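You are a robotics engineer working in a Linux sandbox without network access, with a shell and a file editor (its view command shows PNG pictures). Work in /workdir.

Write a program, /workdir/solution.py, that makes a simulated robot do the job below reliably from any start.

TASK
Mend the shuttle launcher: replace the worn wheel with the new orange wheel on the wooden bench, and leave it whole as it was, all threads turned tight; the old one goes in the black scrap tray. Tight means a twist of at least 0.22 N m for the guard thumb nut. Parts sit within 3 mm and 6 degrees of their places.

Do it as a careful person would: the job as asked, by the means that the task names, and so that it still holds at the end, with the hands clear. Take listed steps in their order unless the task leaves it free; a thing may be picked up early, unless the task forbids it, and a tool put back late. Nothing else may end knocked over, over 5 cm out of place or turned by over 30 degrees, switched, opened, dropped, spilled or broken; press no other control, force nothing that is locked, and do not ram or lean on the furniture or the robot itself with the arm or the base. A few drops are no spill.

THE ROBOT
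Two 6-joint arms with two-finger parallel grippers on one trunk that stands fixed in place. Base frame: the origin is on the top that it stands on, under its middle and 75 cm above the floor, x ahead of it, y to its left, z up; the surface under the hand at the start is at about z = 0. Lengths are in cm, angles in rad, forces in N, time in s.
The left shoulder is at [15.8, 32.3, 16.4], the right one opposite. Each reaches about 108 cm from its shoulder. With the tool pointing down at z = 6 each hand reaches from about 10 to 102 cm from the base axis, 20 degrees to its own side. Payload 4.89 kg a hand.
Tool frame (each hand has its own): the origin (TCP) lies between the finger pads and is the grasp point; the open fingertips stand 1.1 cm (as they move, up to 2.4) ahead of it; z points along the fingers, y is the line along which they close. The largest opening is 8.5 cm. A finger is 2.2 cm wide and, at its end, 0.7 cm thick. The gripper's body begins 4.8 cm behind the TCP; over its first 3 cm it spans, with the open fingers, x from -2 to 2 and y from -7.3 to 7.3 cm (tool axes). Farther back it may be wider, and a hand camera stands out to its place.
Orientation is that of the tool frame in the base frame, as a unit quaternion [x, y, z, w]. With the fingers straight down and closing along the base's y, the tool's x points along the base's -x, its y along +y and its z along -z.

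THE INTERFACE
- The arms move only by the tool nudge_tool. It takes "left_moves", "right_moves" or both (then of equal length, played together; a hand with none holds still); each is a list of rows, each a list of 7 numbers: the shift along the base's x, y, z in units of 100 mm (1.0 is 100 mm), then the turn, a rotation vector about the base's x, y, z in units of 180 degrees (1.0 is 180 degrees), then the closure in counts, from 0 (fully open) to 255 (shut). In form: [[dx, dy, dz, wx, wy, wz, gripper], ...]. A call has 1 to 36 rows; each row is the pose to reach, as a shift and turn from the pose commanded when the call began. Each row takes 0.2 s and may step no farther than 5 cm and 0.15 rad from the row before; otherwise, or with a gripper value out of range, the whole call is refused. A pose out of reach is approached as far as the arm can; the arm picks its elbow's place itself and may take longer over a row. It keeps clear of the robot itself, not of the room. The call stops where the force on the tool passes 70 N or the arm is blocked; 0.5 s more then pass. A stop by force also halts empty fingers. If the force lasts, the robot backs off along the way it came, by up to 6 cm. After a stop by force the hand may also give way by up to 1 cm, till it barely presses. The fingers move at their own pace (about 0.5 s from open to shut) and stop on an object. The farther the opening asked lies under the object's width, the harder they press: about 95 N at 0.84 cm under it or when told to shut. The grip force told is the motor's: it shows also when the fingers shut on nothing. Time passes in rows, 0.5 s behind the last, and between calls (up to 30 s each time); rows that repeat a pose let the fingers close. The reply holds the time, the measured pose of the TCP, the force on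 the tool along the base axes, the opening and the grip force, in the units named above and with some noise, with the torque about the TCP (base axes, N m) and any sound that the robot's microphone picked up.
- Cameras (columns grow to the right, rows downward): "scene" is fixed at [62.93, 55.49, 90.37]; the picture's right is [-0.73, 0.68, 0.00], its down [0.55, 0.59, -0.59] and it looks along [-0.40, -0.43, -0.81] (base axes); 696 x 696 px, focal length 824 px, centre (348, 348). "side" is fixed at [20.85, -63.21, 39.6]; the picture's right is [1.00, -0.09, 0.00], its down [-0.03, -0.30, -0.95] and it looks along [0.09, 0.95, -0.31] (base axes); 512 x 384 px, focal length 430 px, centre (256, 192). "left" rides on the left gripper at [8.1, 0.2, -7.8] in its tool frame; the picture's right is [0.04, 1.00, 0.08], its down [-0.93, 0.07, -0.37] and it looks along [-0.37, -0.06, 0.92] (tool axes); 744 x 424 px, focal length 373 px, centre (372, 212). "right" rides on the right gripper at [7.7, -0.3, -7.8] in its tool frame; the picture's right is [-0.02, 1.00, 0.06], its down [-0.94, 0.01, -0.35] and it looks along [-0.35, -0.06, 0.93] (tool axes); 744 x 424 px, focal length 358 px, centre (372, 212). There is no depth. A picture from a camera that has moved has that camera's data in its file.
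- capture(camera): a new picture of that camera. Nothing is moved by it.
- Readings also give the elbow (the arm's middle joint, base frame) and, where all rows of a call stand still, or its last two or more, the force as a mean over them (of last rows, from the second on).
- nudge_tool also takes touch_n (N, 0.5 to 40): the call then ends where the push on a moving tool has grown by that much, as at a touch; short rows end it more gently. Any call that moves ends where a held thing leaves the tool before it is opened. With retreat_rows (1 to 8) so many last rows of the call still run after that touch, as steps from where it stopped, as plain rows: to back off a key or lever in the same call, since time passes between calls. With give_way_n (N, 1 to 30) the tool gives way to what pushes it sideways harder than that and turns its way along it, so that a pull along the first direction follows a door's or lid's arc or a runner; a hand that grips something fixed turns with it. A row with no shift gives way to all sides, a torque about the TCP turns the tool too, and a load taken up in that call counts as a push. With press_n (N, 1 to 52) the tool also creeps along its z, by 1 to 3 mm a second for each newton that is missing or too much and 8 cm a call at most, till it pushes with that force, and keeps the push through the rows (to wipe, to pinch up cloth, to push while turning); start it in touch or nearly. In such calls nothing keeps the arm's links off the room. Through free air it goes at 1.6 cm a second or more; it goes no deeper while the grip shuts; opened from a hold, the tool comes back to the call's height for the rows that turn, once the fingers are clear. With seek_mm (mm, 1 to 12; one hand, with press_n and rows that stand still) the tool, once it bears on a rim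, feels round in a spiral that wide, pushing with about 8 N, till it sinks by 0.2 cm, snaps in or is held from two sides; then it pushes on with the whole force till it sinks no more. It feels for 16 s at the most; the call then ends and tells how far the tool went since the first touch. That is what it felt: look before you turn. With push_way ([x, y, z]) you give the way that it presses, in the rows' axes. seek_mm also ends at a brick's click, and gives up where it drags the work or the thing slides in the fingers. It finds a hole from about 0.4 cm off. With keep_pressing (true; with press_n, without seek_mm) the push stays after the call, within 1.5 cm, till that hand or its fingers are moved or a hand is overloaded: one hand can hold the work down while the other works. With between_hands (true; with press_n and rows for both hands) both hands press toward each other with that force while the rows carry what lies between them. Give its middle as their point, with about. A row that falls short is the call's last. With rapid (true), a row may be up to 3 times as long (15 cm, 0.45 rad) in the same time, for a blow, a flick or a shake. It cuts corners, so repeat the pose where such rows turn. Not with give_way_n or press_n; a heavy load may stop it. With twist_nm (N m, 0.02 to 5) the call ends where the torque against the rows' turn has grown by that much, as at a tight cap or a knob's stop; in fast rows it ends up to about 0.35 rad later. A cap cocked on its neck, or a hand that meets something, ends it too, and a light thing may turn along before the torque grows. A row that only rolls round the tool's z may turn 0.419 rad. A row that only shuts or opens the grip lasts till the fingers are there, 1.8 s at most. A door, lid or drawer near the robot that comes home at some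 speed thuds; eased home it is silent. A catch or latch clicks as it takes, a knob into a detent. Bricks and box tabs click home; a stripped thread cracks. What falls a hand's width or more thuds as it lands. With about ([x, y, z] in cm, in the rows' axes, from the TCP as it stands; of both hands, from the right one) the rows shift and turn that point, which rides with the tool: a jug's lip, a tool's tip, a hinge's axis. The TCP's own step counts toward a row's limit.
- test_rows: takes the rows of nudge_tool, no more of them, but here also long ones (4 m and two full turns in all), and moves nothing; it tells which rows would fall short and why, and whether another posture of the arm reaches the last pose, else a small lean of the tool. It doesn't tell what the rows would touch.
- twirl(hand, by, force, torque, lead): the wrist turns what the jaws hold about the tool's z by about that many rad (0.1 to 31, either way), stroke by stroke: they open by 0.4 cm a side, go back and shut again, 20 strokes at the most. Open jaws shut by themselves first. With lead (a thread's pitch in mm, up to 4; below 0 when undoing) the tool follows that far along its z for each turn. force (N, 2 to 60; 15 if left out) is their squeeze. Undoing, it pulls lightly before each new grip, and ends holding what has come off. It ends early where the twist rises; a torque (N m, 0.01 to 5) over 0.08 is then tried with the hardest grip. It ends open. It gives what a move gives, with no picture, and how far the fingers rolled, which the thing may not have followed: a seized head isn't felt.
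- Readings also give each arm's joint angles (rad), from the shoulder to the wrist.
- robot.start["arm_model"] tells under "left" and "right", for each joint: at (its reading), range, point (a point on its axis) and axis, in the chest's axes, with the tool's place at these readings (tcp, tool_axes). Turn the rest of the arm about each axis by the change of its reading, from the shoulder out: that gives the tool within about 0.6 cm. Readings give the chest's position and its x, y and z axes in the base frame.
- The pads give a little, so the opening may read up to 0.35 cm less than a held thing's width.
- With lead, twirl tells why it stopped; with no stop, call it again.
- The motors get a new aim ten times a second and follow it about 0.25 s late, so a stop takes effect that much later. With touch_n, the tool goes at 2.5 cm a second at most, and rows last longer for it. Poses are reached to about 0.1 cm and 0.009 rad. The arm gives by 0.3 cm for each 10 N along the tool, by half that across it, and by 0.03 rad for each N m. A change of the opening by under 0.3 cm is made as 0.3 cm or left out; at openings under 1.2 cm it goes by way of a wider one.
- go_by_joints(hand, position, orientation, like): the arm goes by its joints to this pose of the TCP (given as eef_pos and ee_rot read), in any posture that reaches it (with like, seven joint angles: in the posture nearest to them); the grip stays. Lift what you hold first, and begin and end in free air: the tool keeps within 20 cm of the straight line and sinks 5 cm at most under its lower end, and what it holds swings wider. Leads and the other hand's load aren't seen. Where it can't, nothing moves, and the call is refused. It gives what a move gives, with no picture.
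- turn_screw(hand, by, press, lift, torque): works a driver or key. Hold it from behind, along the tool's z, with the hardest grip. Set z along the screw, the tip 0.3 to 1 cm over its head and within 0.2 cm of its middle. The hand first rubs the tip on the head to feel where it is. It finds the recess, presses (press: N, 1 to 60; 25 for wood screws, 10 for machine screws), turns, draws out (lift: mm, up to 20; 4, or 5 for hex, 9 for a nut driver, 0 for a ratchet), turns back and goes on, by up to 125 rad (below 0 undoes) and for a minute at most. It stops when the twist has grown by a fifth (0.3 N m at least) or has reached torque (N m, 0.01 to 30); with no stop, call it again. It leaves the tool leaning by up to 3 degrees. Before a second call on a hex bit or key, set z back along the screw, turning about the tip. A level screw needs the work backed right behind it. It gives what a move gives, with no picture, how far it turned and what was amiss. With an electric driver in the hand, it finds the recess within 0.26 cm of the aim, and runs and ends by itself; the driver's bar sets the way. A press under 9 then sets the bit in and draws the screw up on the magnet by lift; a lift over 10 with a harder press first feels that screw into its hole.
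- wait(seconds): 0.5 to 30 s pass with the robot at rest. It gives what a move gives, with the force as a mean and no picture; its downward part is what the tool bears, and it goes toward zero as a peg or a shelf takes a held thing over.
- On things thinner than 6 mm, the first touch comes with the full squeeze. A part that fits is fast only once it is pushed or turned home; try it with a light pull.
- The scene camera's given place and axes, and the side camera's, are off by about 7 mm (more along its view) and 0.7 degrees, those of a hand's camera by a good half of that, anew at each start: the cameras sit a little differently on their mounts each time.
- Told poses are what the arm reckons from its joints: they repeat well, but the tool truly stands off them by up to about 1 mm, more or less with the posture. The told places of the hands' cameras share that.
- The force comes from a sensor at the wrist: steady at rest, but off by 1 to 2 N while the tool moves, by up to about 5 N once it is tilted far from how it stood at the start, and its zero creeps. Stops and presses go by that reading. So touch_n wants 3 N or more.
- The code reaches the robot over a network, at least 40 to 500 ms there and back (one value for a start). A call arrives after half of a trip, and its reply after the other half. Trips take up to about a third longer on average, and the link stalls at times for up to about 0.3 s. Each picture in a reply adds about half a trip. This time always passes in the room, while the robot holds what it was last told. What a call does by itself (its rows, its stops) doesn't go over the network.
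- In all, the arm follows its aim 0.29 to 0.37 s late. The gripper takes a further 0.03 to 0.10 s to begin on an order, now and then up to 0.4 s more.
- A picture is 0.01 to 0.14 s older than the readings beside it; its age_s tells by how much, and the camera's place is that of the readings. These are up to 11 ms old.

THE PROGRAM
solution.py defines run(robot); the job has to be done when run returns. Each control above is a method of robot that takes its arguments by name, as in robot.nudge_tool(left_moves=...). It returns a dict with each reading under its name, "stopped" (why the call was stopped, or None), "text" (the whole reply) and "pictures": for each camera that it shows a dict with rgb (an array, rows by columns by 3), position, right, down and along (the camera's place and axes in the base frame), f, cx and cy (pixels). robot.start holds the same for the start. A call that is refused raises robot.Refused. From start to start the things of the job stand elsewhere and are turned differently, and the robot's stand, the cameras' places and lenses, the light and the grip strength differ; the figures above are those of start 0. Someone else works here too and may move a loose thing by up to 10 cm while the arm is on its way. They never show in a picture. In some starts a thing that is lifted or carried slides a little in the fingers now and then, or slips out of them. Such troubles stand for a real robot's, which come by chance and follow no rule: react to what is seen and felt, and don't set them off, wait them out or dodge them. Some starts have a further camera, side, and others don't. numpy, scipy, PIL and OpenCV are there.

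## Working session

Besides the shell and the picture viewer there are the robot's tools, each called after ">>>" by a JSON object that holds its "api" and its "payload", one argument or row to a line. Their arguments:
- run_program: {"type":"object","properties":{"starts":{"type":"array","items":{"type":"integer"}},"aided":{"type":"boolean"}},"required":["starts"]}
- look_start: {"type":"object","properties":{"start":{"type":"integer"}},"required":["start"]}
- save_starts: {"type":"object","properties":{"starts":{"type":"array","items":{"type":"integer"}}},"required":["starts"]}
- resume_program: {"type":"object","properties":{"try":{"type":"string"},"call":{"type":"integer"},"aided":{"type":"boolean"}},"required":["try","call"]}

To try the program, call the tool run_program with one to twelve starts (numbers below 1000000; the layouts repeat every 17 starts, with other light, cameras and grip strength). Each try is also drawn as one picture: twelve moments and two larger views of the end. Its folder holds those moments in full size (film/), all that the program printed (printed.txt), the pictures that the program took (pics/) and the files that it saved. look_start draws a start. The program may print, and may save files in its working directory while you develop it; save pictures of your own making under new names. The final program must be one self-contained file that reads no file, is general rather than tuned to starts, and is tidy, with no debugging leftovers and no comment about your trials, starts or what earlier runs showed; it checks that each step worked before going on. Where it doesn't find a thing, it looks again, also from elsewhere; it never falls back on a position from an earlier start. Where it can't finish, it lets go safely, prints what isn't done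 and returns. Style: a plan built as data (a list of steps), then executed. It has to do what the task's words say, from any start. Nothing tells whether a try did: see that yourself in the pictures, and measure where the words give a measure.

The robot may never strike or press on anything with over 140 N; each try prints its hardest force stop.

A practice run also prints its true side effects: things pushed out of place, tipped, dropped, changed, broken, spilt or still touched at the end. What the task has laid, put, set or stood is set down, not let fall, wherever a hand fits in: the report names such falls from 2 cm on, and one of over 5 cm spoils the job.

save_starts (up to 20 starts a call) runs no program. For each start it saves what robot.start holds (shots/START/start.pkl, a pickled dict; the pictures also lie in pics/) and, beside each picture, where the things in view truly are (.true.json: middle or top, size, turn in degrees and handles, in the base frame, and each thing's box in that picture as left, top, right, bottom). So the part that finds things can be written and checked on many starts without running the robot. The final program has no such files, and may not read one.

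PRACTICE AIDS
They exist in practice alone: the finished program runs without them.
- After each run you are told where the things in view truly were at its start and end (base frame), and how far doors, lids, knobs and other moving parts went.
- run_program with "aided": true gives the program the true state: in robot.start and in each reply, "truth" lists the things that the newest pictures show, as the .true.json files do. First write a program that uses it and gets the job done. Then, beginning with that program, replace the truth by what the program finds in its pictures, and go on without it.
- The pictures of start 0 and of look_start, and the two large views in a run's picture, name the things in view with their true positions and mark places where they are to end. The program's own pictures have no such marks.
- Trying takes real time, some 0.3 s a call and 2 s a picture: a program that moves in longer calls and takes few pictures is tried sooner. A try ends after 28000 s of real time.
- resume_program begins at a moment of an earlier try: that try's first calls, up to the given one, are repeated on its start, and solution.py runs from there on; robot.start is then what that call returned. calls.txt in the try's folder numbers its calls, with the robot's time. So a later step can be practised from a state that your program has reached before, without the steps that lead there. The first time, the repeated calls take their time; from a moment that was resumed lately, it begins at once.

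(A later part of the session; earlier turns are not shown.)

```bash
cd /workdir && cat src/e_find.py src/f_hand.py
```

```text
# ---------------------------------------------------------------- finding things in pictures

@dataclass(frozen=True)
class Shape:
    """A part as seen from above, and where it is gripped.  Heights count from its foot."""
    colour: str
    half_length: float
    half_width: float
    corner: float
    core: float         # radius of a middle of another colour
    rim_foot: float
    rim_top: float
    height: float
    grip_width: float = 0.0
    grip_height: float = 0.0

    def scaled(self, scale):
        colour, *sizes = astuple(self)
        return Shape(colour, *(scale * size for size in sizes))

    @property
    def is_round(self):
        return bool(self.corner == self.half_length)

    @property
    def is_small(self):
        return self.half_length < 2.6

    @property
    def rim_middle(self):
        return (self.rim_foot + self.rim_top) / 2

    def outside(self, offsets, yaw):
        """How far points, given from its middle, lie outside the outline."""
        along = abs(dot(offsets, heading(yaw))) - self.half_length + self.corner
        across = abs(dot(offsets, heading(yaw + np.pi / 2))) - self.half_width + self.corner
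        return (np.hypot(np.maximum(along, 0), np.maximum(across, 0))
                + np.minimum(np.maximum(along, across), 0) - self.corner)

    def outline(self, yaw):
        """Points of the outline, from its middle, and their outward normals."""
        if self.is_round:
            normals = heading(np.linspace(0, 2 * np.pi, 72, endpoint=False))
            return self.corner * normals, normals
        points, normals = [], []
        for k, (out, run) in enumerate([(self.half_length, self.half_width), (self.half_width, self.half_length)] * 2):
            normal = heading(yaw + k * np.pi / 2)
            for t in np.arange(self.corner - run, run - self.corner, 0.4):
                points.append(out * normal + t * np.cross(UP, normal))
                normals.append(normal)
        return np.array(points), np.array(normals)


NUT = Shape("black", 1.5, 1.5, 1.5, 0.6, 0.3, 1.5, 1.5, 3.0, 0.25)
GUARD = Shape("yellow", 15.0, 2.4, 0.3, 0.8, 0.0, 0.8, 2.8, 1.6, 1.05)
CAP = Shape("red", 1.2, 1.2, 1.2, 0.0, 0.0, 1.7, 1.7, 2.4, 0.3)
FLANGE = Shape("steel", 2.0, 2.0, 2.0, 0.8, 0.0, 0.8, 0.8, 4.0, 0.0)
NEW_WHEEL = Shape("orange", 4.5, 4.5, 4.5, 3.3, 0.0, 2.0, 3.6, 3.6, 2.2)
WORN_WHEEL = Shape("steel", 3.3, 3.3, 3.3, 0.0, 2.0, 2.0, 3.6, 3.6, 2.2)      # its disc: the tyre looks like the wood
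TRAY = Shape("black", 7.4, 6.9, 1.2, 0.0, 0.0, 2.7, 2.7)


def colour_share(views, colour, points):
    """For an array of points: the share of views that show the colour there, and how many see them."""
    shown, seen = 0, 0
    for view in views:
        unhidden = view.unhidden()
        shown += view.sample(view.shows(colour) * unhidden, points)
        seen += view.sample(unhidden, points)
    return shown / np.maximum(seen, 1), seen


def candidates(views, shape, foot, half):
    """Places (foot and yaw) near the given one where the shape's colour fills its outline, best first."""
    cell = float(np.clip(shape.half_length / 12, 0.12, 0.3))
    grid = level_grid(foot + (shape.rim_middle + shape.rim_top) / 2 * UP, half + shape.half_length + 1, cell)
    share, seen = colour_share(views, shape.colour, grid)
    seen = np.minimum(seen, 1)
    offsets = level_grid(np.zeros(3), np.hypot(shape.half_length, shape.half_width) + 1.2, cell)

    def mean_over(region):
        kernel = (region / region.sum()).astype(np.float32)
        filled, visible = (cv2.filter2D(a, -1, kernel, borderType=cv2.BORDER_CONSTANT) for a in (share, seen))
        return filled / np.maximum(visible, 0.6)

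    yaws = [0.0] if shape.is_round else np.arange(0, np.pi, 0.02 * shape.half_width)
    scores = []
    for yaw in yaws:
        outside = shape.outside(offsets, yaw)
        body = (outside < 0) & (np.linalg.norm(offsets, axis=-1) >= shape.core)
        scores.append(mean_over(body) - mean_over((outside > 0) & (outside < 1)))
    score, turn = np.max(scores, 0), np.argmax(scores, 0)
    found = []
    while score.max() > 0.35 and len(found) < 8:
        peak = np.unravel_index(score.argmax(), score.shape)
        found.append((np.array([*grid[peak][:2], foot[2]]), yaws[turn[peak]], score[peak]))
        score[shape.outside(grid - grid[peak], found[-1][1]) < 1] = 0
    return found


def edge_rays(view, shape, foot, yaw, reach):
    """Rays to the strongest edges near the shape's silhouette, and the heights that they belong to."""
    points, normals = shape.outline(yaw)
    points = points + foot
    heights = np.where(dot(normals, view.place - points) < 0, shape.rim_top, shape.rim_foot)
    steps = np.arange(-reach - 0.1, reach + 0.1, 0.02)
    tracks = (points + heights[:, None] * UP)[:, None] + steps[:, None] * normals[:, None]
    shades = view.sample(view.rgb, tracks)
    seen_slope, linear_slope = (np.linalg.norm(ndimage.gaussian_filter1d(a, 2.5, axis=1, order=1), axis=-1)
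                                for a in (shades, shades ** 2.2))
    colour_ends = -ndimage.gaussian_filter1d(view.sample(view.shows(shape.colour), tracks), 6, axis=1, order=1)
    rough = steps[(seen_slope * (0.01 + colour_ends.clip(0)) * (abs(steps) < reach)).argmax(1)]
    best = (linear_slope * (abs(steps - rough[:, None]) < 0.09)).argmax(1)
    seen = view.sample(view.unhidden(), tracks).min(1) > 0.99
    return (tracks[np.arange(len(best)), best] - view.place)[seen], heights[seen]


@dataclass
class Fit:
    foot: np.ndarray
    yaw: float
    scale: float
    share: float        # of the outline that lies on edges
    oversize: float


def fit_outline(views, shape, foot, yaw, known=True):
    """Settle a place on the pictures' edges; unless they are known, its height and scale too."""
    state = first = np.array([*foot, yaw, 1.0, 0.0])
    stiffness = np.array([0.02, 0.02, 50, 0.1, 500, 0.02] if known else [0.02, 0.02, 0.02, 0.1, 0.1, 50])
    for reach in (0.6, 0.4, 0.3):
        edges = [edge_rays(view, shape.scaled(state[4]), state[:3], state[3], reach) for view in views]
        rays, heights = (np.concatenate(column) for column in zip(*edges))
        eyes = np.repeat([view.place for view in views], [len(e[0]) for e in edges], 0)

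        def misfit(s):
            points = eyes + rays * ((s[2] + heights - eyes[:, 2]) / rays[:, 2])[:, None]
            return np.concatenate([shape.scaled(s[4]).outside(points - s[:3], s[3]) - s[5], (s - first) * stiffness])

        for slack in (reach / 2, 0.04):
            state = least_squares(misfit, state, loss="cauchy", f_scale=slack).x
    share = (abs(misfit(state)[:len(rays)]) < 0.08).sum() / max(len(rays), 40)
    return Fit(state[:3], state[3], state[4], share, state[5])


def fit_attitude(views, shape, foot, yaw):
    """Lay the shape, whichever way, so that it covers its colour in all views.

    Gives the middle of its rim, its axes, and how well it covers (1 at best).
    """
    rim = shape.outline(0.0)[0][::2]
    solid = np.vstack([rim + (height - shape.rim_middle) * UP for height in (shape.rim_foot, shape.rim_top)])
    masks = [view.shows(shape.colour) for view in views]
    gains = [np.float32(2 * (ndimage.binary_fill_holes(mask) if shape.core else mask) - 1) * view.unhidden()
             for view, mask in zip(views, masks)]

    def axes(state):
        return (Rotation.from_rotvec([0, 0, yaw + state[5]]) * Rotation.from_rotvec([*state[3:5], 0])).as_matrix()

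    def silhouettes(state):
        points = foot + shape.rim_middle * UP + state[:3] + solid @ axes(state).T
        return [cv2.fillConvexPoly(np.zeros(view.light.shape, np.uint8),
                                   cv2.convexHull(np.int32(16 * view.project(points))), 1, shift=4) for view in views]

    def uncovered(state):
        return -sum(cv2.mean(gain, mask)[0] * cv2.countNonZero(mask) for gain, mask in zip(gains, silhouettes(state)))

    play = 1 + 0.3 * shape.half_length
    limits = np.array([play, play, play + 1, *((1.7, 1.7, 0) if shape.is_round else (1.2, 0.7, 0.3))])
    state = differential_evolution(uncovered, list(zip(-limits, limits)), x0=0 * limits, popsize=10, maxiter=120,
                                   tol=0.001, polish=False, seed=0).x
    match = np.median([cv2.mean(gain, mask)[0] - cv2.mean(gain, cv2.dilate(mask, np.ones((15, 15))) - mask)[0]
                       for gain, mask in zip(gains, silhouettes(state))]) / 2
    return foot + shape.rim_middle * UP + state[:3], axes(state), match


class Launcher:
    """The bolted-down frame.  Its yaw points from the right stud to the left one."""
    STUD, SPINDLE = 13.5, 5.65                                   # from the middle
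    WHEEL_SEAT, FLANGE_SEAT, CAP_SEAT, GUARD_SEAT, NUT_SEAT = 3.2, 6.8, 7.6, 9.85, 10.65
    SPINDLE_TOP, STUD_TOP, TOP = 8.5, 11.75, 12.65

    def __init__(self, guard):
        self.scale, self.yaw = guard.scale, guard.yaw
        self.foot = guard.foot - self.scale * self.GUARD_SEAT * UP

    def point(self, along, across, height):
        offset = along * heading(self.yaw) + across * heading(self.yaw - np.pi / 2) + height * UP
        return self.foot + self.scale * offset

    def could_bear(self, foot):
        """Whether a thing with its foot here could rest on the bench or the launcher."""
        return foot[2] < self.foot[2] + 2 or GUARD.outside(foot - self.foot, self.yaw) < 9

    def capsules(self, with_guard):
        solids = [((-11, 0, 0.5), (11, 0, 0.5), 4.7)]
        solids += [((a, 0, 3), (a, 0, 10.8), 1.2) for a in (-self.STUD, self.STUD)]
        solids += [((a, 0, 3), (a, 0, 7.8), 1.7) for a in (-self.SPINDLE, self.SPINDLE)]
        if with_guard:
            solids += [((-14, c, 10), (14, c, 10), 1.0) for c in (-1.6, 1.6)]
            solids += [((-2.5, 0, 11.8), (2.5, 0, 11.8), 1.0)]
        return np.array([capsule(self.point(*a), self.point(*b), self.scale * radius) for a, b, radius in solids])

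    def high_corners(self, with_guard):
        """Small balls round the corners that stand high enough to meet a shoulder."""
        radius, height = (NUT.half_width, self.NUT_SEAT + NUT.height + 0.3) if with_guard else (0.4, self.STUD_TOP)
        corners = [(stud + radius * np.sin(a), -radius * np.cos(a), height)
                   for stud in (-self.STUD, self.STUD) for a in (-1, -0.5, 0, 0.5, 1)]
        if with_guard:
            corners += [(a, -GUARD.half_width, self.NUT_SEAT) for a in range(-15, 16, 2)]
            corners += [(a, -GUARD.grip_width / 2, self.TOP) for a in (-3, -1, 1, 3)]
        return np.array([capsule(point, point, 0.35) for point in itertools.starmap(self.point, corners)])

    def worn_seat(self, views):
        """The spindle whose tyre is not orange."""
        orange = {}
        for along in (-self.SPINDLE, self.SPINDLE):
            tyre = [[self.point(along + 3.9 * np.sin(a), side * 3.9 * np.cos(a), self.WHEEL_SEAT + 2)
                     for a in np.linspace(-0.6, 0.6, 13)] for side in (-1, 1)]
            orange[along] = colour_share(views, "orange", np.array(tyre))[0].mean()
        worn, sound = sorted(orange, key=orange.get)
        if orange[sound] < 0.15 + 2 * orange[worn]:
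            raise Trouble("cannot tell the worn wheel from the sound one")
        return worn


def find_launcher(views):
    """Find the launcher by its yellow guard."""
    grid = level_grid(np.array([25.0, 25.0, 0.0]), 50, 0.5)
    height = max(np.arange(8, 13, 0.25), key=lambda z: (colour_share(views, "yellow", grid + z * UP)[0] ** 4).sum())
    for foot, yaw, _ in candidates(views, GUARD, np.array([25, 25, height - 0.6]), 35):
        guard = fit_outline(views, GUARD, foot, yaw, known=False)
        along = np.arange(-20, 20, 0.1)[:, None] * heading(guard.yaw)
        top, across = guard.foot + along + GUARD.rim_top * UP, 1.9 * heading(guard.yaw + np.pi / 2)
        plate = along[colour_share(views, "yellow", np.array([top - across, top + across]))[0].mean(0) > 0.5]
        if len(plate) < 200:
            continue
        scale = np.linalg.norm(plate[-1] - plate[0]) / (2 * GUARD.half_length)
        guard = fit_outline(views, GUARD.scaled(scale), guard.foot + (plate[0] + plate[-1]) / 2, guard.yaw, known=False)
        guard.scale *= scale
        if guard.share > 0.4 and abs(guard.scale - 1) < 0.15:
            return Launcher(guard)
    raise Trouble("cannot find the launcher")


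class Bench:
    """Where the bench is bare, and the leaflets that lean on it."""
    HALF, CELL, CLUTTER_HEIGHT = 65, 0.5, 5.5

    def __init__(self, views, height):
        self.height = height
        self.grid = level_grid(np.array([25.0, 20.0, height]), self.HALF, self.CELL)
        wood, seen = colour_share(views, "wood", self.grid)
        bare = (wood > 0.3) & (seen > 0.9)
        self.room = ndimage.distance_transform_edt(bare) * self.CELL
        paper = ~bare & (colour_share(views, "paper", self.grid)[0] > 0.3) & (self.grid[..., 0] > 25)
        paper = ndimage.binary_closing(ndimage.binary_opening(paper, np.ones((2, 5))), np.ones((15, 9)))
        paper = ndimage.binary_opening(paper & ~bare, np.ones((13, 13)))
        front = paper.argmax(0)
        self.leaflets = [NOTHING]
        for k in range(4, len(front) - 4, 5):
            if front[k] and bare[front[k] - 8:front[k], k].any() and abs(front[k + 2] - front[k - 2]) < 4:
                foot = self.grid[front[k], k]
                self.leaflets += [capsule(foot, foot + 19 * heading(lean) + 28 * UP, 1.0) for lean in (-0.35, 0.35)]
        self.leaflets = np.vstack(self.leaflets)

    def under(self, point):
        return np.array([*point[:2], self.height])

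    def avoid(self, point):
        self.room = np.minimum(self.room, level_distance(self.grid, point))

    def room_at(self, points):
        cells = np.round((points - self.grid[0, 0])[..., :2] / self.CELL).astype(int).clip(0, len(self.grid) - 1)
        return self.room[cells[..., 0], cells[..., 1]]

    def gaps(self, points):
        """Distance from points to the bench and to whatever stands on it."""
        above = points[..., 2] - self.height
        return np.minimum(above, np.hypot(self.room_at(points), np.maximum(above - self.CLUTTER_HEIGHT, 0)))


# ---------------------------------------------------------------- moving a hand

MOST_ROWS = 36
REST_POSE = {"right": np.array([32, -14, 36, 0, 0.0]), "left": np.array([-7.4, 26, 64, -np.pi / 2, 0])}
ALL_YAWS = np.radians(np.arange(-300.0, 301, 5))
CAMERA_PLACE, CAMERA_DIP = np.array([7.9, 0, -7.8]), 0.35       # in the tool's frame, roughly: for aiming only


class Hand:
    """One arm: where it is, what it holds, and how it gets somewhere without meeting anything."""

    def __init__(self, job, name):
        self.job, self.name = job, name
        self.opening = FULL_OPENING
        self.load = None
        self.strength = None    # of the full grip
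        self.calibration = None
        self.other = None
        self.barred = []        # poses that the hand did not get to in this step
        self.take_measured()

    def reading(self, key):
        return np.array(self.job.readings[f"{self.name}_{key}"], float)

    @property
    def force(self):
        steady = f"{self.name}_mean force" in self.job.readings
        return self.reading("mean force" if steady else "contact_force")

    @property
    def measured(self):
        axes, joints = Rotation.from_quat(self.reading("ee_rot")).as_matrix(), self.reading("joint angles")
        near = SIDE[self.name] * (joints[0] - joints[-1])
        pose = np.array([0, 0, 0, near + wrap(np.arctan2(-axes[0, 1], axes[1, 1]) - near), np.arcsin(axes[2, 0])])
        pose[:3] = self.reading("eef_pos") - tool_frames(pose)[0]
        return pose

    def take_measured(self):
        """Take the measured pose for the commanded one, from which rows count."""
        self.aim = self.reading("eef_pos"), Rotation.from_quat(self.reading("ee_rot"))
        self.pose = self.measured

    def follow_measured(self):
        """Draw the commanded pose to the measured one, but for what is only the joints' friction."""
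        shift = self.aim[0] - self.reading("eef_pos")
        turn = (self.aim[1] * Rotation.from_quat(self.reading("ee_rot")).inv()).as_rotvec()
        self.take_measured()
        self.aim = (self.aim[0] + 0.7 * shift * (abs(shift) < 0.15),
                    Rotation.from_rotvec(0.7 * turn * (abs(turn) < 0.015)) * self.aim[1])

    def nudge(self, poses, **options):
        tcp, axes = tool_frames(poses)
        turns = Rotation.from_matrix(axes)
        rows = np.column_stack([(tcp - self.aim[0]) / 10, (turns * self.aim[1].inv()).as_rotvec() / np.pi,
                                np.full(len(tcp), 255 * np.clip(1 - self.opening / FULL_OPENING, 0, 1))])
        reply = self.job.hear(self.job.robot.nudge_tool(**{f"{self.name}_moves": rows.tolist()}, **options))
        self.aim, self.pose = (tcp[-1], turns[-1]), poses[-1]
        return reply

    def play(self, poses, opening=None, bound=False, **options):
        """Run through poses, a row each.  Tells whether the hand was stopped by a touch.

        A bound hand is one that something may hold off its aim.
        """
        self.opening = self.opening if opening is None else opening
        for batch in np.array_split(np.array(poses, float), -(-len(poses) // MOST_ROWS)):
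            way = np.vstack([self.pose, batch])
            reply = self.nudge(batch, **options)
            short = "out of reach" in reply["text"] or (reply["stopped"] and not options)
            if reply["stopped"] or short or not bound:
                self.follow_measured()
            self.check_load()
            if short:
                self.back_off(way)
                raise Trouble(f"the {self.name} hand fell short ({reply['stopped'] or 'out of reach'})")
            if reply["stopped"]:
                return True
        return False

    def back_off(self, way):
        """Go back a little along the way, and keep clear of this pose from now on."""
        self.barred.append(self.pose)
        reached = effort(way - self.pose).argmin()
        self.nudge(line(self.pose, way[max(reached - 2, 0)]))
        self.follow_measured()

    def check_load(self):
        if self.load and self.reading("gripper_width") < self.load.shape.grip_width - 0.8:
            part, self.load = self.load, None
            part.foot, part.axis = self.job.bench.under(self.pose), UP
            part.is_lost = part.has_fallen = True
            raise Trouble(f"the {part.name} slipped out of the fingers")

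    def clearance(self, poses, load=None):
        """The room left round the arm and its load at each pose, with the other arm at rest."""
        poses = np.array(poses, float)
        leeway, _, links = postures(self.name, poses)
        reached = leeway > -0.05
        room = np.full(len(poses), -np.inf)
        links = links[reached]
        body = np.vstack([postures(self.other.name, REST_POSE[self.other.name][None])[2][0], TRUNK])
        least = [8 * leeway[reached],
                 (gaps(links[:, OWN_PAIRS[0]], links[:, OWN_PAIRS[1]]) - LINK_BERTH[OWN_PAIRS[0]]).min(1),
                 (gaps(links[:, 1:, None], body).min(2) - LINK_BERTH[1:]).min(1)]
        least += [effort((poses[reached] - pose) * [1, 1, 0.3, 1, 1]) - 1.5 for pose in self.barred]
        bench, launcher = self.job.bench, self.job.launcher
        if bench:
            bulky = links[:, BULKY_LINKS]
            things = np.vstack([launcher.capsules(self.job.guard_on), bench.leaflets])
            corners = launcher.high_corners(self.job.guard_on)
            least += [(gaps(bulky[:, :, None], things).min(2) - ROOM_BERTH[BULKY_LINKS]).min(1),
                      2 * (gaps(links[:, UPPER_LINK, None], corners).min(1) - ROOM_BERTH[UPPER_LINK])]
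            least += [(bench.gaps(ends) - bulky[..., 6]).min(1) - 0.5 for ends in (bulky[..., :3], bulky[..., 3:6])]
        if load:
            swept = load.capsules(poses[reached])[:, None]
            least += [gaps(swept, near).min(1) - berth
                      for near, berth in ((body, 3.6), (links[:, :3], 3.6), (np.vstack([TRUNK, bench.leaflets]), 1.0))]
        room[reached] = np.min(least, 0)
        return room

    def route(self, goal):
        """Corners of a clear way to the goal: straight if it can be, else by the shortest detour found."""
        enough = np.clip(self.clearance([self.pose, goal], self.load).min() - 0.3, -2, 0)

        def clear(a, b):
            return self.clearance(line(a, b, 2.0, 0.1), self.load).min() >= enough

        if clear(self.pose, goal):
            return [goal]
        chance = np.random.default_rng(0)
        floor = min(self.pose[2], goal[2])
        for corners, tries in ((1, 300), (2, 1500)):
            shares = np.sort(chance.random((tries, corners, 1)), 1)
            spread = chance.random((tries, 1, 1)) * [18, 18, 15, 1.5, 0.5]
            vias = self.pose + shares * (goal - self.pose) + spread * chance.normal(size=(tries, corners, 5))
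            vias[..., 2] = floor + abs(vias[..., 2] - floor)
            vias[..., 4] = np.clip(vias[..., 4], -0.9, 0.9)
            vias = vias[self.clearance(vias.reshape(-1, 5), self.load).reshape(tries, corners).min(1) > 0.5]
            ways = [np.array([self.pose, *via, goal]) for via in vias]
            for way in sorted(ways, key=lambda way: effort(np.diff(way, axis=0)).sum()):
                if all(map(clear, way, way[1:])):
                    return list(way[1:])
        return []

    def travel(self, goal, opening=None):
        """Go through free air to the goal."""
        corners = [self.pose] + self.route(np.array(goal, float))
        if len(corners) == 1:
            self.barred.append(np.array(goal, float))
            raise Trouble(f"the {self.name} hand has no clear way")
        self.play(np.vstack([line(a, b) for a, b in zip(corners, corners[1:])] + [goal]), opening)

    def go_straight(self, pose):
        self.play([*line(self.pose, pose, 2.5), pose])

    def roll_to(self, pose, opening=None, bound=False):
        """Set the fingers, then turn about the upright line between them."""
        start = changed(pose, z=self.pose[2], yaw=self.pose[3])
        self.play([start, *line(start, pose, turn=0.14 if abs(pose[4]) > 1e-6 else 0.4), pose], opening, bound)

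    def feel_down(self, pose, beyond):
        """Sink slowly to a little beyond the pose, or till something is touched.  Gives the height left."""
        self.play(line(changed(pose, z=self.pose[2]), changed(pose, z=pose[2] - beyond), 0.2), touch_n=4)
        return self.pose[2] - pose[2]

    def rise(self):
        """Go straight up to the height at which hands travel."""
        if self.job.bench and self.pose[2] < self.job.travel_height - 0.3:
            self.play(line(self.pose, changed(self.pose, z=self.job.travel_height), 2.0))

    def grip(self, part):
        self.play([self.pose], 0.0, bound=True)
        if abs(self.reading("gripper_width") - part.shape.grip_width + 0.05) > 0.3:
            raise Trouble(f"the fingers did not close on the {part.name}")
        self.strength = self.reading("finger_force")

    def release(self):
        self.load = None
        self.play([self.pose], self.reading("gripper_width") + 1.4)

    def capture(self):
        picture = self.job.robot.capture(camera=self.name)["pictures"][self.name]
        view = View(picture, self.reading("eef_pos"), Rotation.from_quat(self.reading("ee_rot")).as_matrix(),
                    self.reading("gripper_width"))
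        if self.calibration:
            view.correct(*self.calibration)
        return view

    def viewpoints(self, eye, tilts):
        """The clear poses that put the camera at the eye."""
        poses = np.vstack([poses_at(eye, ALL_YAWS[::3], tilt) for tilt in np.radians(tilts)])
        tcp, axes = tool_frames(poses)
        poses[:, :3] += eye - tcp - axes @ CAMERA_PLACE
        poses[:, 2] = np.maximum(poses[:, 2], self.job.travel_height)
        return poses[self.clearance(poses) > 1]

    def look_at(self, target, distance, slant=0):
        """Take a picture from above the target, as nearly with this slant as the arm gets; None if it can't."""
        inward = unit((np.array([35, -35 * SIDE[self.name], 0]) - target) * [1, 1, 0])
        for retreat in (0, 0.15, 0.3):
            way = UP + slant + retreat * inward
            poses = self.viewpoints(target + distance * way, (0, 15, 30))
            x, _, z = (way @ tool_frames(poses)[1]).T
            poses = poses[abs(np.arctan2(x, -z) - CAMERA_DIP) < 0.32]
            for pose in sorted(poses, key=lambda pose: effort(pose - self.pose))[:6:3]:
                if self.route(pose):
                    self.travel(pose, FULL_OPENING)
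                    return self.capture()
        return None
```

```bash
cd /workdir && sed -n 1,330p src/g_job.py
```

```text
# ---------------------------------------------------------------- the job

SURVEY_POSES = [(32, -8, 34, 0, 10), (24, 8, 22, 0, 35), (28, 27, 34, 0, 15), (28, 34, 34, -80, 35), (26, 8, 28, -90, 25),
                (26, 0, 34, 180, 15), (26, 22, 34, 180, 30), (24, 14, 22, 130, 0), (28, 18, 34, 90, 5)]
GRIP_TILTS = np.radians([0, 10, 20, 30, 40, -15, -30])
NUT_TILTS = np.radians([0, 10, 15, 20, 30, 40, 45, -10, -20, -30, -35])
RIGHTING_TILTS = np.radians(np.arange(-35, 56, 10))
SEARCH_SHIFTS = (0, 0), (10, -18), (-12, -18), (-12, 0), (-12, 18), (10, 18), (0, -40), (0, 40)
LEAD = 0.125 / (2 * np.pi)      # of the studs' thread, in cm for each rad
THREAD_LENGTH = 0.8
TIGHT_TORQUES = 0.38, 0.27      # N m: the aim, and the least that will do if the pads slip
TRAY_FLOOR = 0.4
ATTEMPTS = 8
DOWNWARD = [0, 0, -1]


@dataclass(eq=False)
class Part:
    name: str
    shape: Shape
    foot: np.ndarray            # where it was last seen or left
    yaw: float
    hand: Hand                  # the one that works on it at the launcher
    tilt: float = 0.0           # of that hand
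    seat: np.ndarray = None     # where its foot belongs in the launcher
    pin_top: float = 0.0        # the height of the stud or spindle that it goes over
    axis: np.ndarray = field(default_factory=UP.copy)
    is_lost: bool = False       # it fell and has not been seen since
    has_fallen: bool = False    # so it may be upside down
    is_awkward: bool = False    # it stands where its hand cannot take it

    @property
    def is_seated(self):
        return self.seat is not None and np.linalg.norm((self.foot - self.seat) * [1, 1, 2]) < 1 and self.axis[2] == 1

    def capsules(self, poses):
        shape = self.shape
        middle = poses[:, :3] + UP * (shape.rim_middle - shape.grip_height)
        reach = (shape.half_length - shape.half_width) * heading(poses[:, 3])
        return np.column_stack([middle - reach, middle + reach, np.full(len(poses), shape.half_width)])

    def righting_grips(self, tilt):
        """Poses that hold the part as it lies, the tilts that then turn it toward upright, and the lean left."""
        shape = self.shape
        yaws = ALL_YAWS if shape.is_round else self.yaw + np.pi * np.arange(-2, 3)
        if shape.is_round:
            yaws = yaws[abs(heading(yaws + np.pi / 2) @ self.axis) < 0.12]
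        lean = wrap(np.arctan2(heading(yaws) @ self.axis, self.axis[2]) - 0.3) + 0.3
        turn = tilt - np.clip(tilt - lean, *RIGHTING_TILTS[[0, -1]])
        half_grip = (shape.height - shape.grip_height) / 2
        depth = np.interp(np.hypot(*self.axis[:2]), [0, 1], [half_grip, max(shape.grip_width / 2 - 0.3, 1)])
        places = self.foot + (shape.height - half_grip) * self.axis - depth * UP
        return poses_at(places + 0.8 * np.sin(turn)[:, None] * heading(yaws), yaws, tilt), tilt - turn, lean - turn


class Job:
    def __init__(self, robot):
        self.robot, self.readings, self.last_sound = robot, robot.start, ""
        self.launcher = self.bench = self.travel_height = self.guard_place = self.sound_spindle = None
        self.views, self.parts = [], {}
        self.right, self.left = self.hands = Hand(self, "right"), Hand(self, "left")
        self.right.other, self.left.other = self.left, self.right

    def hear(self, reply):
        self.readings = reply
        self.last_sound = reply["text"].partition("heard:")[2] or self.last_sound
        return reply

    def heard(self, sound):
        """Whether this was the last sound."""
        return sound in self.last_sound

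    @property
    def guard_on(self):
        return self.parts["guard"].is_seated or self.parts["guard"].is_lost

    # ---- looking

    def bring_in(self, hand):
        """Send the other hand to rest, and make sure that this one's camera is calibrated."""
        if effort(hand.other.pose - REST_POSE[hand.other.name]) > 2:
            hand.other.travel(REST_POSE[hand.other.name])
        if not hand.calibration:
            views = []
            for share, along, across, height, tilt in ((0.2, 12, 12, 42, 30), (0.4, 0, 14, 42, 15), (0.5, 14, 4, 32, 35),
                                                       (0.7, 2, 8, 34, 10), (0.9, 8, 16, 44, 25)):
                poses = hand.viewpoints(self.launcher.point(along, across, height), [tilt])
                if len(poses):
                    hand.travel(poses[int(share * len(poses))], FULL_OPENING)
                    views.append(hand.capture())
            hand.calibration = calibrate(views, self.views)

    def is_other_thing(self, part, foot):
        """Whether what looks like the part here is known to be something else."""
        if part.seat is None or level_distance(foot, part.seat) < 1.5:
            return False
        others = [other.foot for other in self.parts.values() if other is not part and other.shape.is_round]
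        if part.shape.is_round and level_distance(np.array([*others, self.sound_spindle]), foot).min() < 1.5:
            return True
        return part.shape.is_small and any(score > 0.5 and level_distance(old, foot) < 1
                                           for old, _, score in candidates(self.views, part.shape, foot, 1))

    def sightings(self, views, part, near, half, heights):
        """Places round the given one that look like the part, best first."""
        found = [place for z in heights for place in candidates(views, part.shape, np.array([*near[:2], z]), half)
                 if level_distance(place[0], near) < 1.4 * half and self.launcher.could_bear(place[0])]
        return ((foot, yaw) for foot, yaw, _ in sorted(found, key=lambda place: -place[2])
                if not self.is_other_thing(part, foot))

    def check_place(self, hand, part, near):
        """Look straight down at a place; if the part lies flat there, note exactly where."""
        shape = part.shape
        view = hand.look_at(near + shape.rim_top * UP, 16 + 1.4 * shape.half_length)
        if view is None:
            return False
        guesses = list(itertools.islice(self.sightings([view], part, near, 3, [near[2]]), 2))
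        enough, leeway = (0.35, 1) if shape == TRAY else (0.78 if part.is_lost else 0.6, 0.1 + 0.02 * shape.half_width)
        for foot, yaw in guesses + [(near, part.yaw)] * shape.is_round:
            fit = fit_outline([view], shape, foot, yaw)
            if fit.share > enough and abs(fit.oversize) < leeway:
                part.foot, part.yaw, part.axis = fit.foot, fit.yaw, UP
                return True
        return False

    def examine(self, hand, part, near):
        """Look at a place from several sides; if the part lies there in any way, note where and how."""
        shape = part.shape
        slants = [np.zeros(3), *(0.38 * heading(angle) for angle in (0.5, 2.6, 4.7))]
        views = [hand.look_at(near, 20 + 1.4 * shape.half_length, slant) for slant in slants]
        views = [view for view in views if view]
        if len(views) < 2:
            return False
        for foot, yaw in itertools.islice(self.sightings(views, part, near, 6, self.bench.height + np.arange(13)), 2):
            middle, axes, match = fit_attitude(views, shape, foot, yaw)
            axis = UP if abs(axes[2, 2]) > 0.985 else axes[:, 2]
            axis = np.copysign(1, axis @ part.axis) * axis
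            if match > 0.6 and not self.is_other_thing(part, middle - shape.rim_middle * UP):
                part.foot, part.axis = middle - shape.rim_middle * axis, axis
                part.yaw = np.arctan2(axes[1, 0], axes[0, 0])
                if self.stands_well(part):
                    part.foot[2] = part.seat[2] if part.is_seated else self.bench.height
                    self.check_place(hand, part, part.foot)
                return True
        return False

    def likely_places(self, part):
        """Where to look for the part, and with which hand: where it was left, then whatever looks like it."""
        yield part.hand, part.foot
        last = self.bench.under(part.foot)
        for hand in (part.hand, part.hand.other):
            self.bring_in(hand)
            tried = []
            for shift in SEARCH_SHIFTS:
                near = last + [*shift, 0]
                view = hand.look_at(near, 42)
                places = self.sightings([view], part, near, 24, last[2] + np.array([0, 4, 8, 11])) if view else []
                untried = (foot for foot, _ in places if all(level_distance(foot, old) > 4 for old in tried))
                for foot in itertools.islice(untried, 3):
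                    tried.append(foot)
                    yield hand, foot

    def spot(self, hand, part, near):
        """Whether the part is found near a place, by its colour or else by its edges."""
        if part.shape != TRAY and self.examine(hand, part, near):
            return True
        flat_places = [part.seat] if part.has_fallen and level_distance(near, part.seat) < 4 else []
        return any(self.check_place(hand, part, place) for place in [*flat_places, self.bench.under(near)])

    def find(self, part):
        self.bring_in(part.hand)
        if part.has_fallen or not self.check_place(part.hand, part, part.foot):
            if not any(self.spot(hand, part, near) for hand, near in self.likely_places(part)):
                raise Trouble(f"cannot find the {part.name}")
        part.is_lost = False

    def stands_well(self, part):
        return part.is_seated or (part.axis[2] == 1 and part.foot[2] < self.bench.height + 0.7)

    def locate(self, part):
        """Find the part, and see to it that it stands upright in its seat or handy on the bench."""
        for _ in range(5):
            self.find(part)
            if self.stands_well(part) and not part.is_awkward:
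                return
            self.put_right(part)
        raise Trouble(f"cannot stand the {part.name} up")

    # ---- choosing grips and places

    def room_on_bench(self, points, part):
        room = self.bench.room_at(points)
        for other in [*self.parts.values(), self.guard_place]:
            if other and other.name != part.name and not other.is_seated:
                room = np.minimum(room, other.shape.outside(points - other.foot, other.yaw))
        return room

    def ease(self, hand, part, poses):
        """The room that the arm has on its way down to each pose."""
        heights = np.linspace(poses[0, 2], max(self.travel_height, poses[0, 2]), 4)
        return np.min([hand.clearance(changed(poses, z=z), part) for z in heights], 0)

    def best_grip(self, hand, part, foot, yaw, tilt):
        """The handiest pose that holds the part at a place, with its merit; (None, -inf) if there is none."""
        yaws = ALL_YAWS[::2] if part.shape.is_round else yaw + np.pi * np.arange(-2, 3)
        poses = poses_at(foot + part.shape.grip_height * UP, yaws, tilt)
        ease = self.ease(hand, part, poses)
        merit = np.where(ease > 0, np.interp(ease, [0, 1, 2.5], [-8, 1, 2.5]) - 0.1 * abs(yaws - hand.pose[3]), -np.inf)
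        for side in (-1, 1):
            finger = foot + side * (part.shape.grip_width / 2 + 1) * heading(yaws + np.pi / 2)
            merit += np.clip(self.room_on_bench(finger, part), 0, 1.5) * part.shape.is_small
        return (poses[merit.argmax()], merit.max()) if ease.max() > 0 else (None, -np.inf)

    def choose_grip(self, part, *places):
        """The hand and its poses, all of one tilt, that hold the part where it is and at the further places."""
        choices = []
        for hand, tilt in itertools.product(self.hands, GRIP_TILTS):
            poses, merits = zip(*(self.best_grip(hand, part, *place, tilt) for place in [(part.foot, part.yaw), *places]))
            choices.append((sum(merits) - 2 * abs(tilt) - (tilt < 0) - 6 * (hand is self.left), hand, poses))
        merit, hand, poses = max(choices, key=lambda choice: choice[0])
        if merit == -np.inf:
            part.is_awkward = not part.is_seated
            raise Trouble(f"no hand reaches the {part.name}")
        part.hand, part.tilt = hand, poses[0][4]
        return hand, *poses

    def choose_righting(self, part):
        """The hand and pose that take the part as it lies, and the tilt at which to set it down."""
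        choices = []
        posts = self.launcher.capsules(self.guard_on)[1:]
        for hand, tilt in itertools.product(self.hands, RIGHTING_TILTS):
            poses, end_tilts, leans = part.righting_grips(tilt)
            ease = self.ease(hand, None, poses)
            merit = np.interp(ease, [0, 1, 2], [-4, 1, 2]) - 4 * (hand is not part.hand)
            merit -= 3 * abs(end_tilts) + 15 * abs(leans) + 10 * abs(heading(poses[:, 3] + np.pi / 2) @ part.axis)
            for side in (-1, 1):
                tips = poses[:, :3] + side * (part.shape.grip_width / 2 + 1.1) * heading(poses[:, 3] + np.pi / 2)
                fingers = np.column_stack([tips + UP, tips + 15 * UP, np.ones(len(tips))])
                merit += 3 * np.minimum(gaps(fingers[:, None], posts).min(1), 0.5)
                merit += np.clip(self.room_on_bench(tips, part), 0, 1.5)
            choices += [(merit[k], hand, poses[k], end_tilts[k]) for k in np.flatnonzero(ease > 0)]
        if not choices:
            raise Trouble(f"no hand reaches the {part.name}")
        return max(choices, key=lambda choice: choice[0])[1:]

    def free_place(self, hand, part, tilt):
        """A pose that sets the part on open bench in front of the robot, near to where it belongs."""
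        shape = part.shape
        feet = self.bench.grid[::3, ::3].reshape(-1, 3)
        feet = feet[self.bench.room_at(feet) > shape.half_width]
        yaws = [0.0] if shape.is_round else self.launcher.yaw + np.radians(np.arange(-90, 90, 10))
        spine = np.linspace(-1, 1, 15)[:, None, None] * (shape.half_length - shape.half_width)
        remoteness = level_distance(feet, part.seat) - 1.5 * np.minimum(self.bench.room_at(feet), 12)
        remoteness -= 2 * np.minimum(level_distance(abs(feet), SHOULDER), 28) + 1.5 * np.minimum(feet[:, 0], 10)
        options = []
        for yaw in yaws:
            margin = self.room_on_bench(feet + spine * heading(yaw), part).min(0) - max(shape.half_width + 1.5, 4.5)
            cost = remoteness - 3 * np.minimum(margin, 2) + (0 if shape.is_round else 10 * abs(yaw - self.launcher.yaw))
            options += [(c, foot, yaw) for c, foot in zip(cost[margin > 0], feet[margin > 0])]
        options.sort(key=lambda option: option[0])
        for least in (1.5, 0):
            refused = []
            for _, foot, yaw in options:
                if all(np.linalg.norm(foot - other) + 10 * abs(yaw - turn) > 4 for other, turn in refused):
                    pose, _ = self.best_grip(hand, part, foot, yaw, tilt)
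                    if (pose is not None and self.ease(hand, part, pose[None])[0] > least
                            and self.best_grip(part.hand, part, foot, yaw, part.tilt)[0] is not None):
                        return pose
                    refused.append((foot, yaw))
        raise Trouble(f"no free place for the {part.name}")

    def choose_strokes(self, nut):
        """The hand that turns this nut fastest, its pose in mid-stroke, and half a stroke's angle."""
        choices = []
        for hand, tilt in itertools.product(self.hands, NUT_TILTS):
            poses = poses_at(nut.seat + nut.shape.grip_height * UP, ALL_YAWS, tilt)
            clear = np.min([hand.clearance(poses + [0, 0, lift, 0, 0]) for lift in (0, 1.8)], 0) > 0
            for (run,) in ndimage.find_objects(ndimage.label(clear)[0]):
                middle, angle = poses[run].mean(0), np.ptp(ALL_YAWS[run])
                if angle > 0.4 and self.ease(hand, nut, middle[None])[0] > 0:
                    seconds_a_rad = (2.8 if tilt else 1.0) + 3.5 / angle
                    choices.append((seconds_a_rad + 0.5 * abs(tilt) + 0.5 * (hand is self.left), hand, middle, angle / 2))
        for _, hand, middle, half in sorted(choices, key=lambda choice: choice[0]):
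            if nut.is_seated or self.best_grip(hand, nut, nut.foot, 0.0, middle[4])[0] is not None:
                nut.hand, nut.tilt = hand, middle[4]
                return hand, middle, half
        nut.is_awkward = not nut.is_seated
        raise Trouble(f"no hand can turn the {nut.name}")

    # ---- handling

    def reach_round(self, hand, part, pose):
        """Bring the open fingers down round the part."""
        shape = part.shape
        self.bring_in(hand)
        hand.travel(changed(pose, z=self.travel_height), shape.grip_width + 1.6)
        if part.is_seated or not part.has_fallen:
            hand.go_straight(changed(pose, z=part.foot[2] + shape.height + 0.5))
        flush = shape.grip_height == 0 and not part.is_seated
        if hand.feel_down(pose, 0.8 if flush else 0) > (0.4 if self.stands_well(part) else 0.6):
            hand.barred.append(pose)
            raise Trouble(f"the fingers met something above the {part.name}")
        if self.readings["stopped"]:
            hand.play([changed(pose, z=hand.pose[2] + 0.3)])

    def pick_up(self, hand, part, pose):
        self.reach_round(hand, part, pose)
        hand.grip(part)
        hand.load = part
        if level_distance(part.foot, part.seat) < 1.5:
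            hand.play(line(hand.pose, hand.pose + [0, 0, part.pin_top - part.foot[2] + 1.5, 0, 0], 0.3))
        hand.rise()

    def set_down(self, hand, pose):
        """Lower the load till it stands, and let go."""
        part = hand.load
        hand.travel(changed(pose, z=self.travel_height))
        hand.play(line(hand.pose, changed(pose, z=pose[2] + Bench.CLUTTER_HEIGHT), 2.5))
        if not hand.play(line(hand.pose, changed(pose, z=pose[2] + 1), 0.5), touch_n=6):
            hand.feel_down(pose, 1.0)
        if hand.pose[2] > pose[2] + 0.9:
            self.bench.avoid(pose[:3])
            raise Trouble(f"the {part.name} met something on its way down")
        part.foot, part.yaw = pose[:3] - part.shape.grip_height * UP, pose[3]
        hand.release()
        hand.rise()

    def put_right(self, part):
        """Take the part as it lies and set it on the open bench, turned toward upright."""
        part.has_fallen |= not self.stands_well(part)
        hand, grip, tilt = self.choose_righting(part)
```

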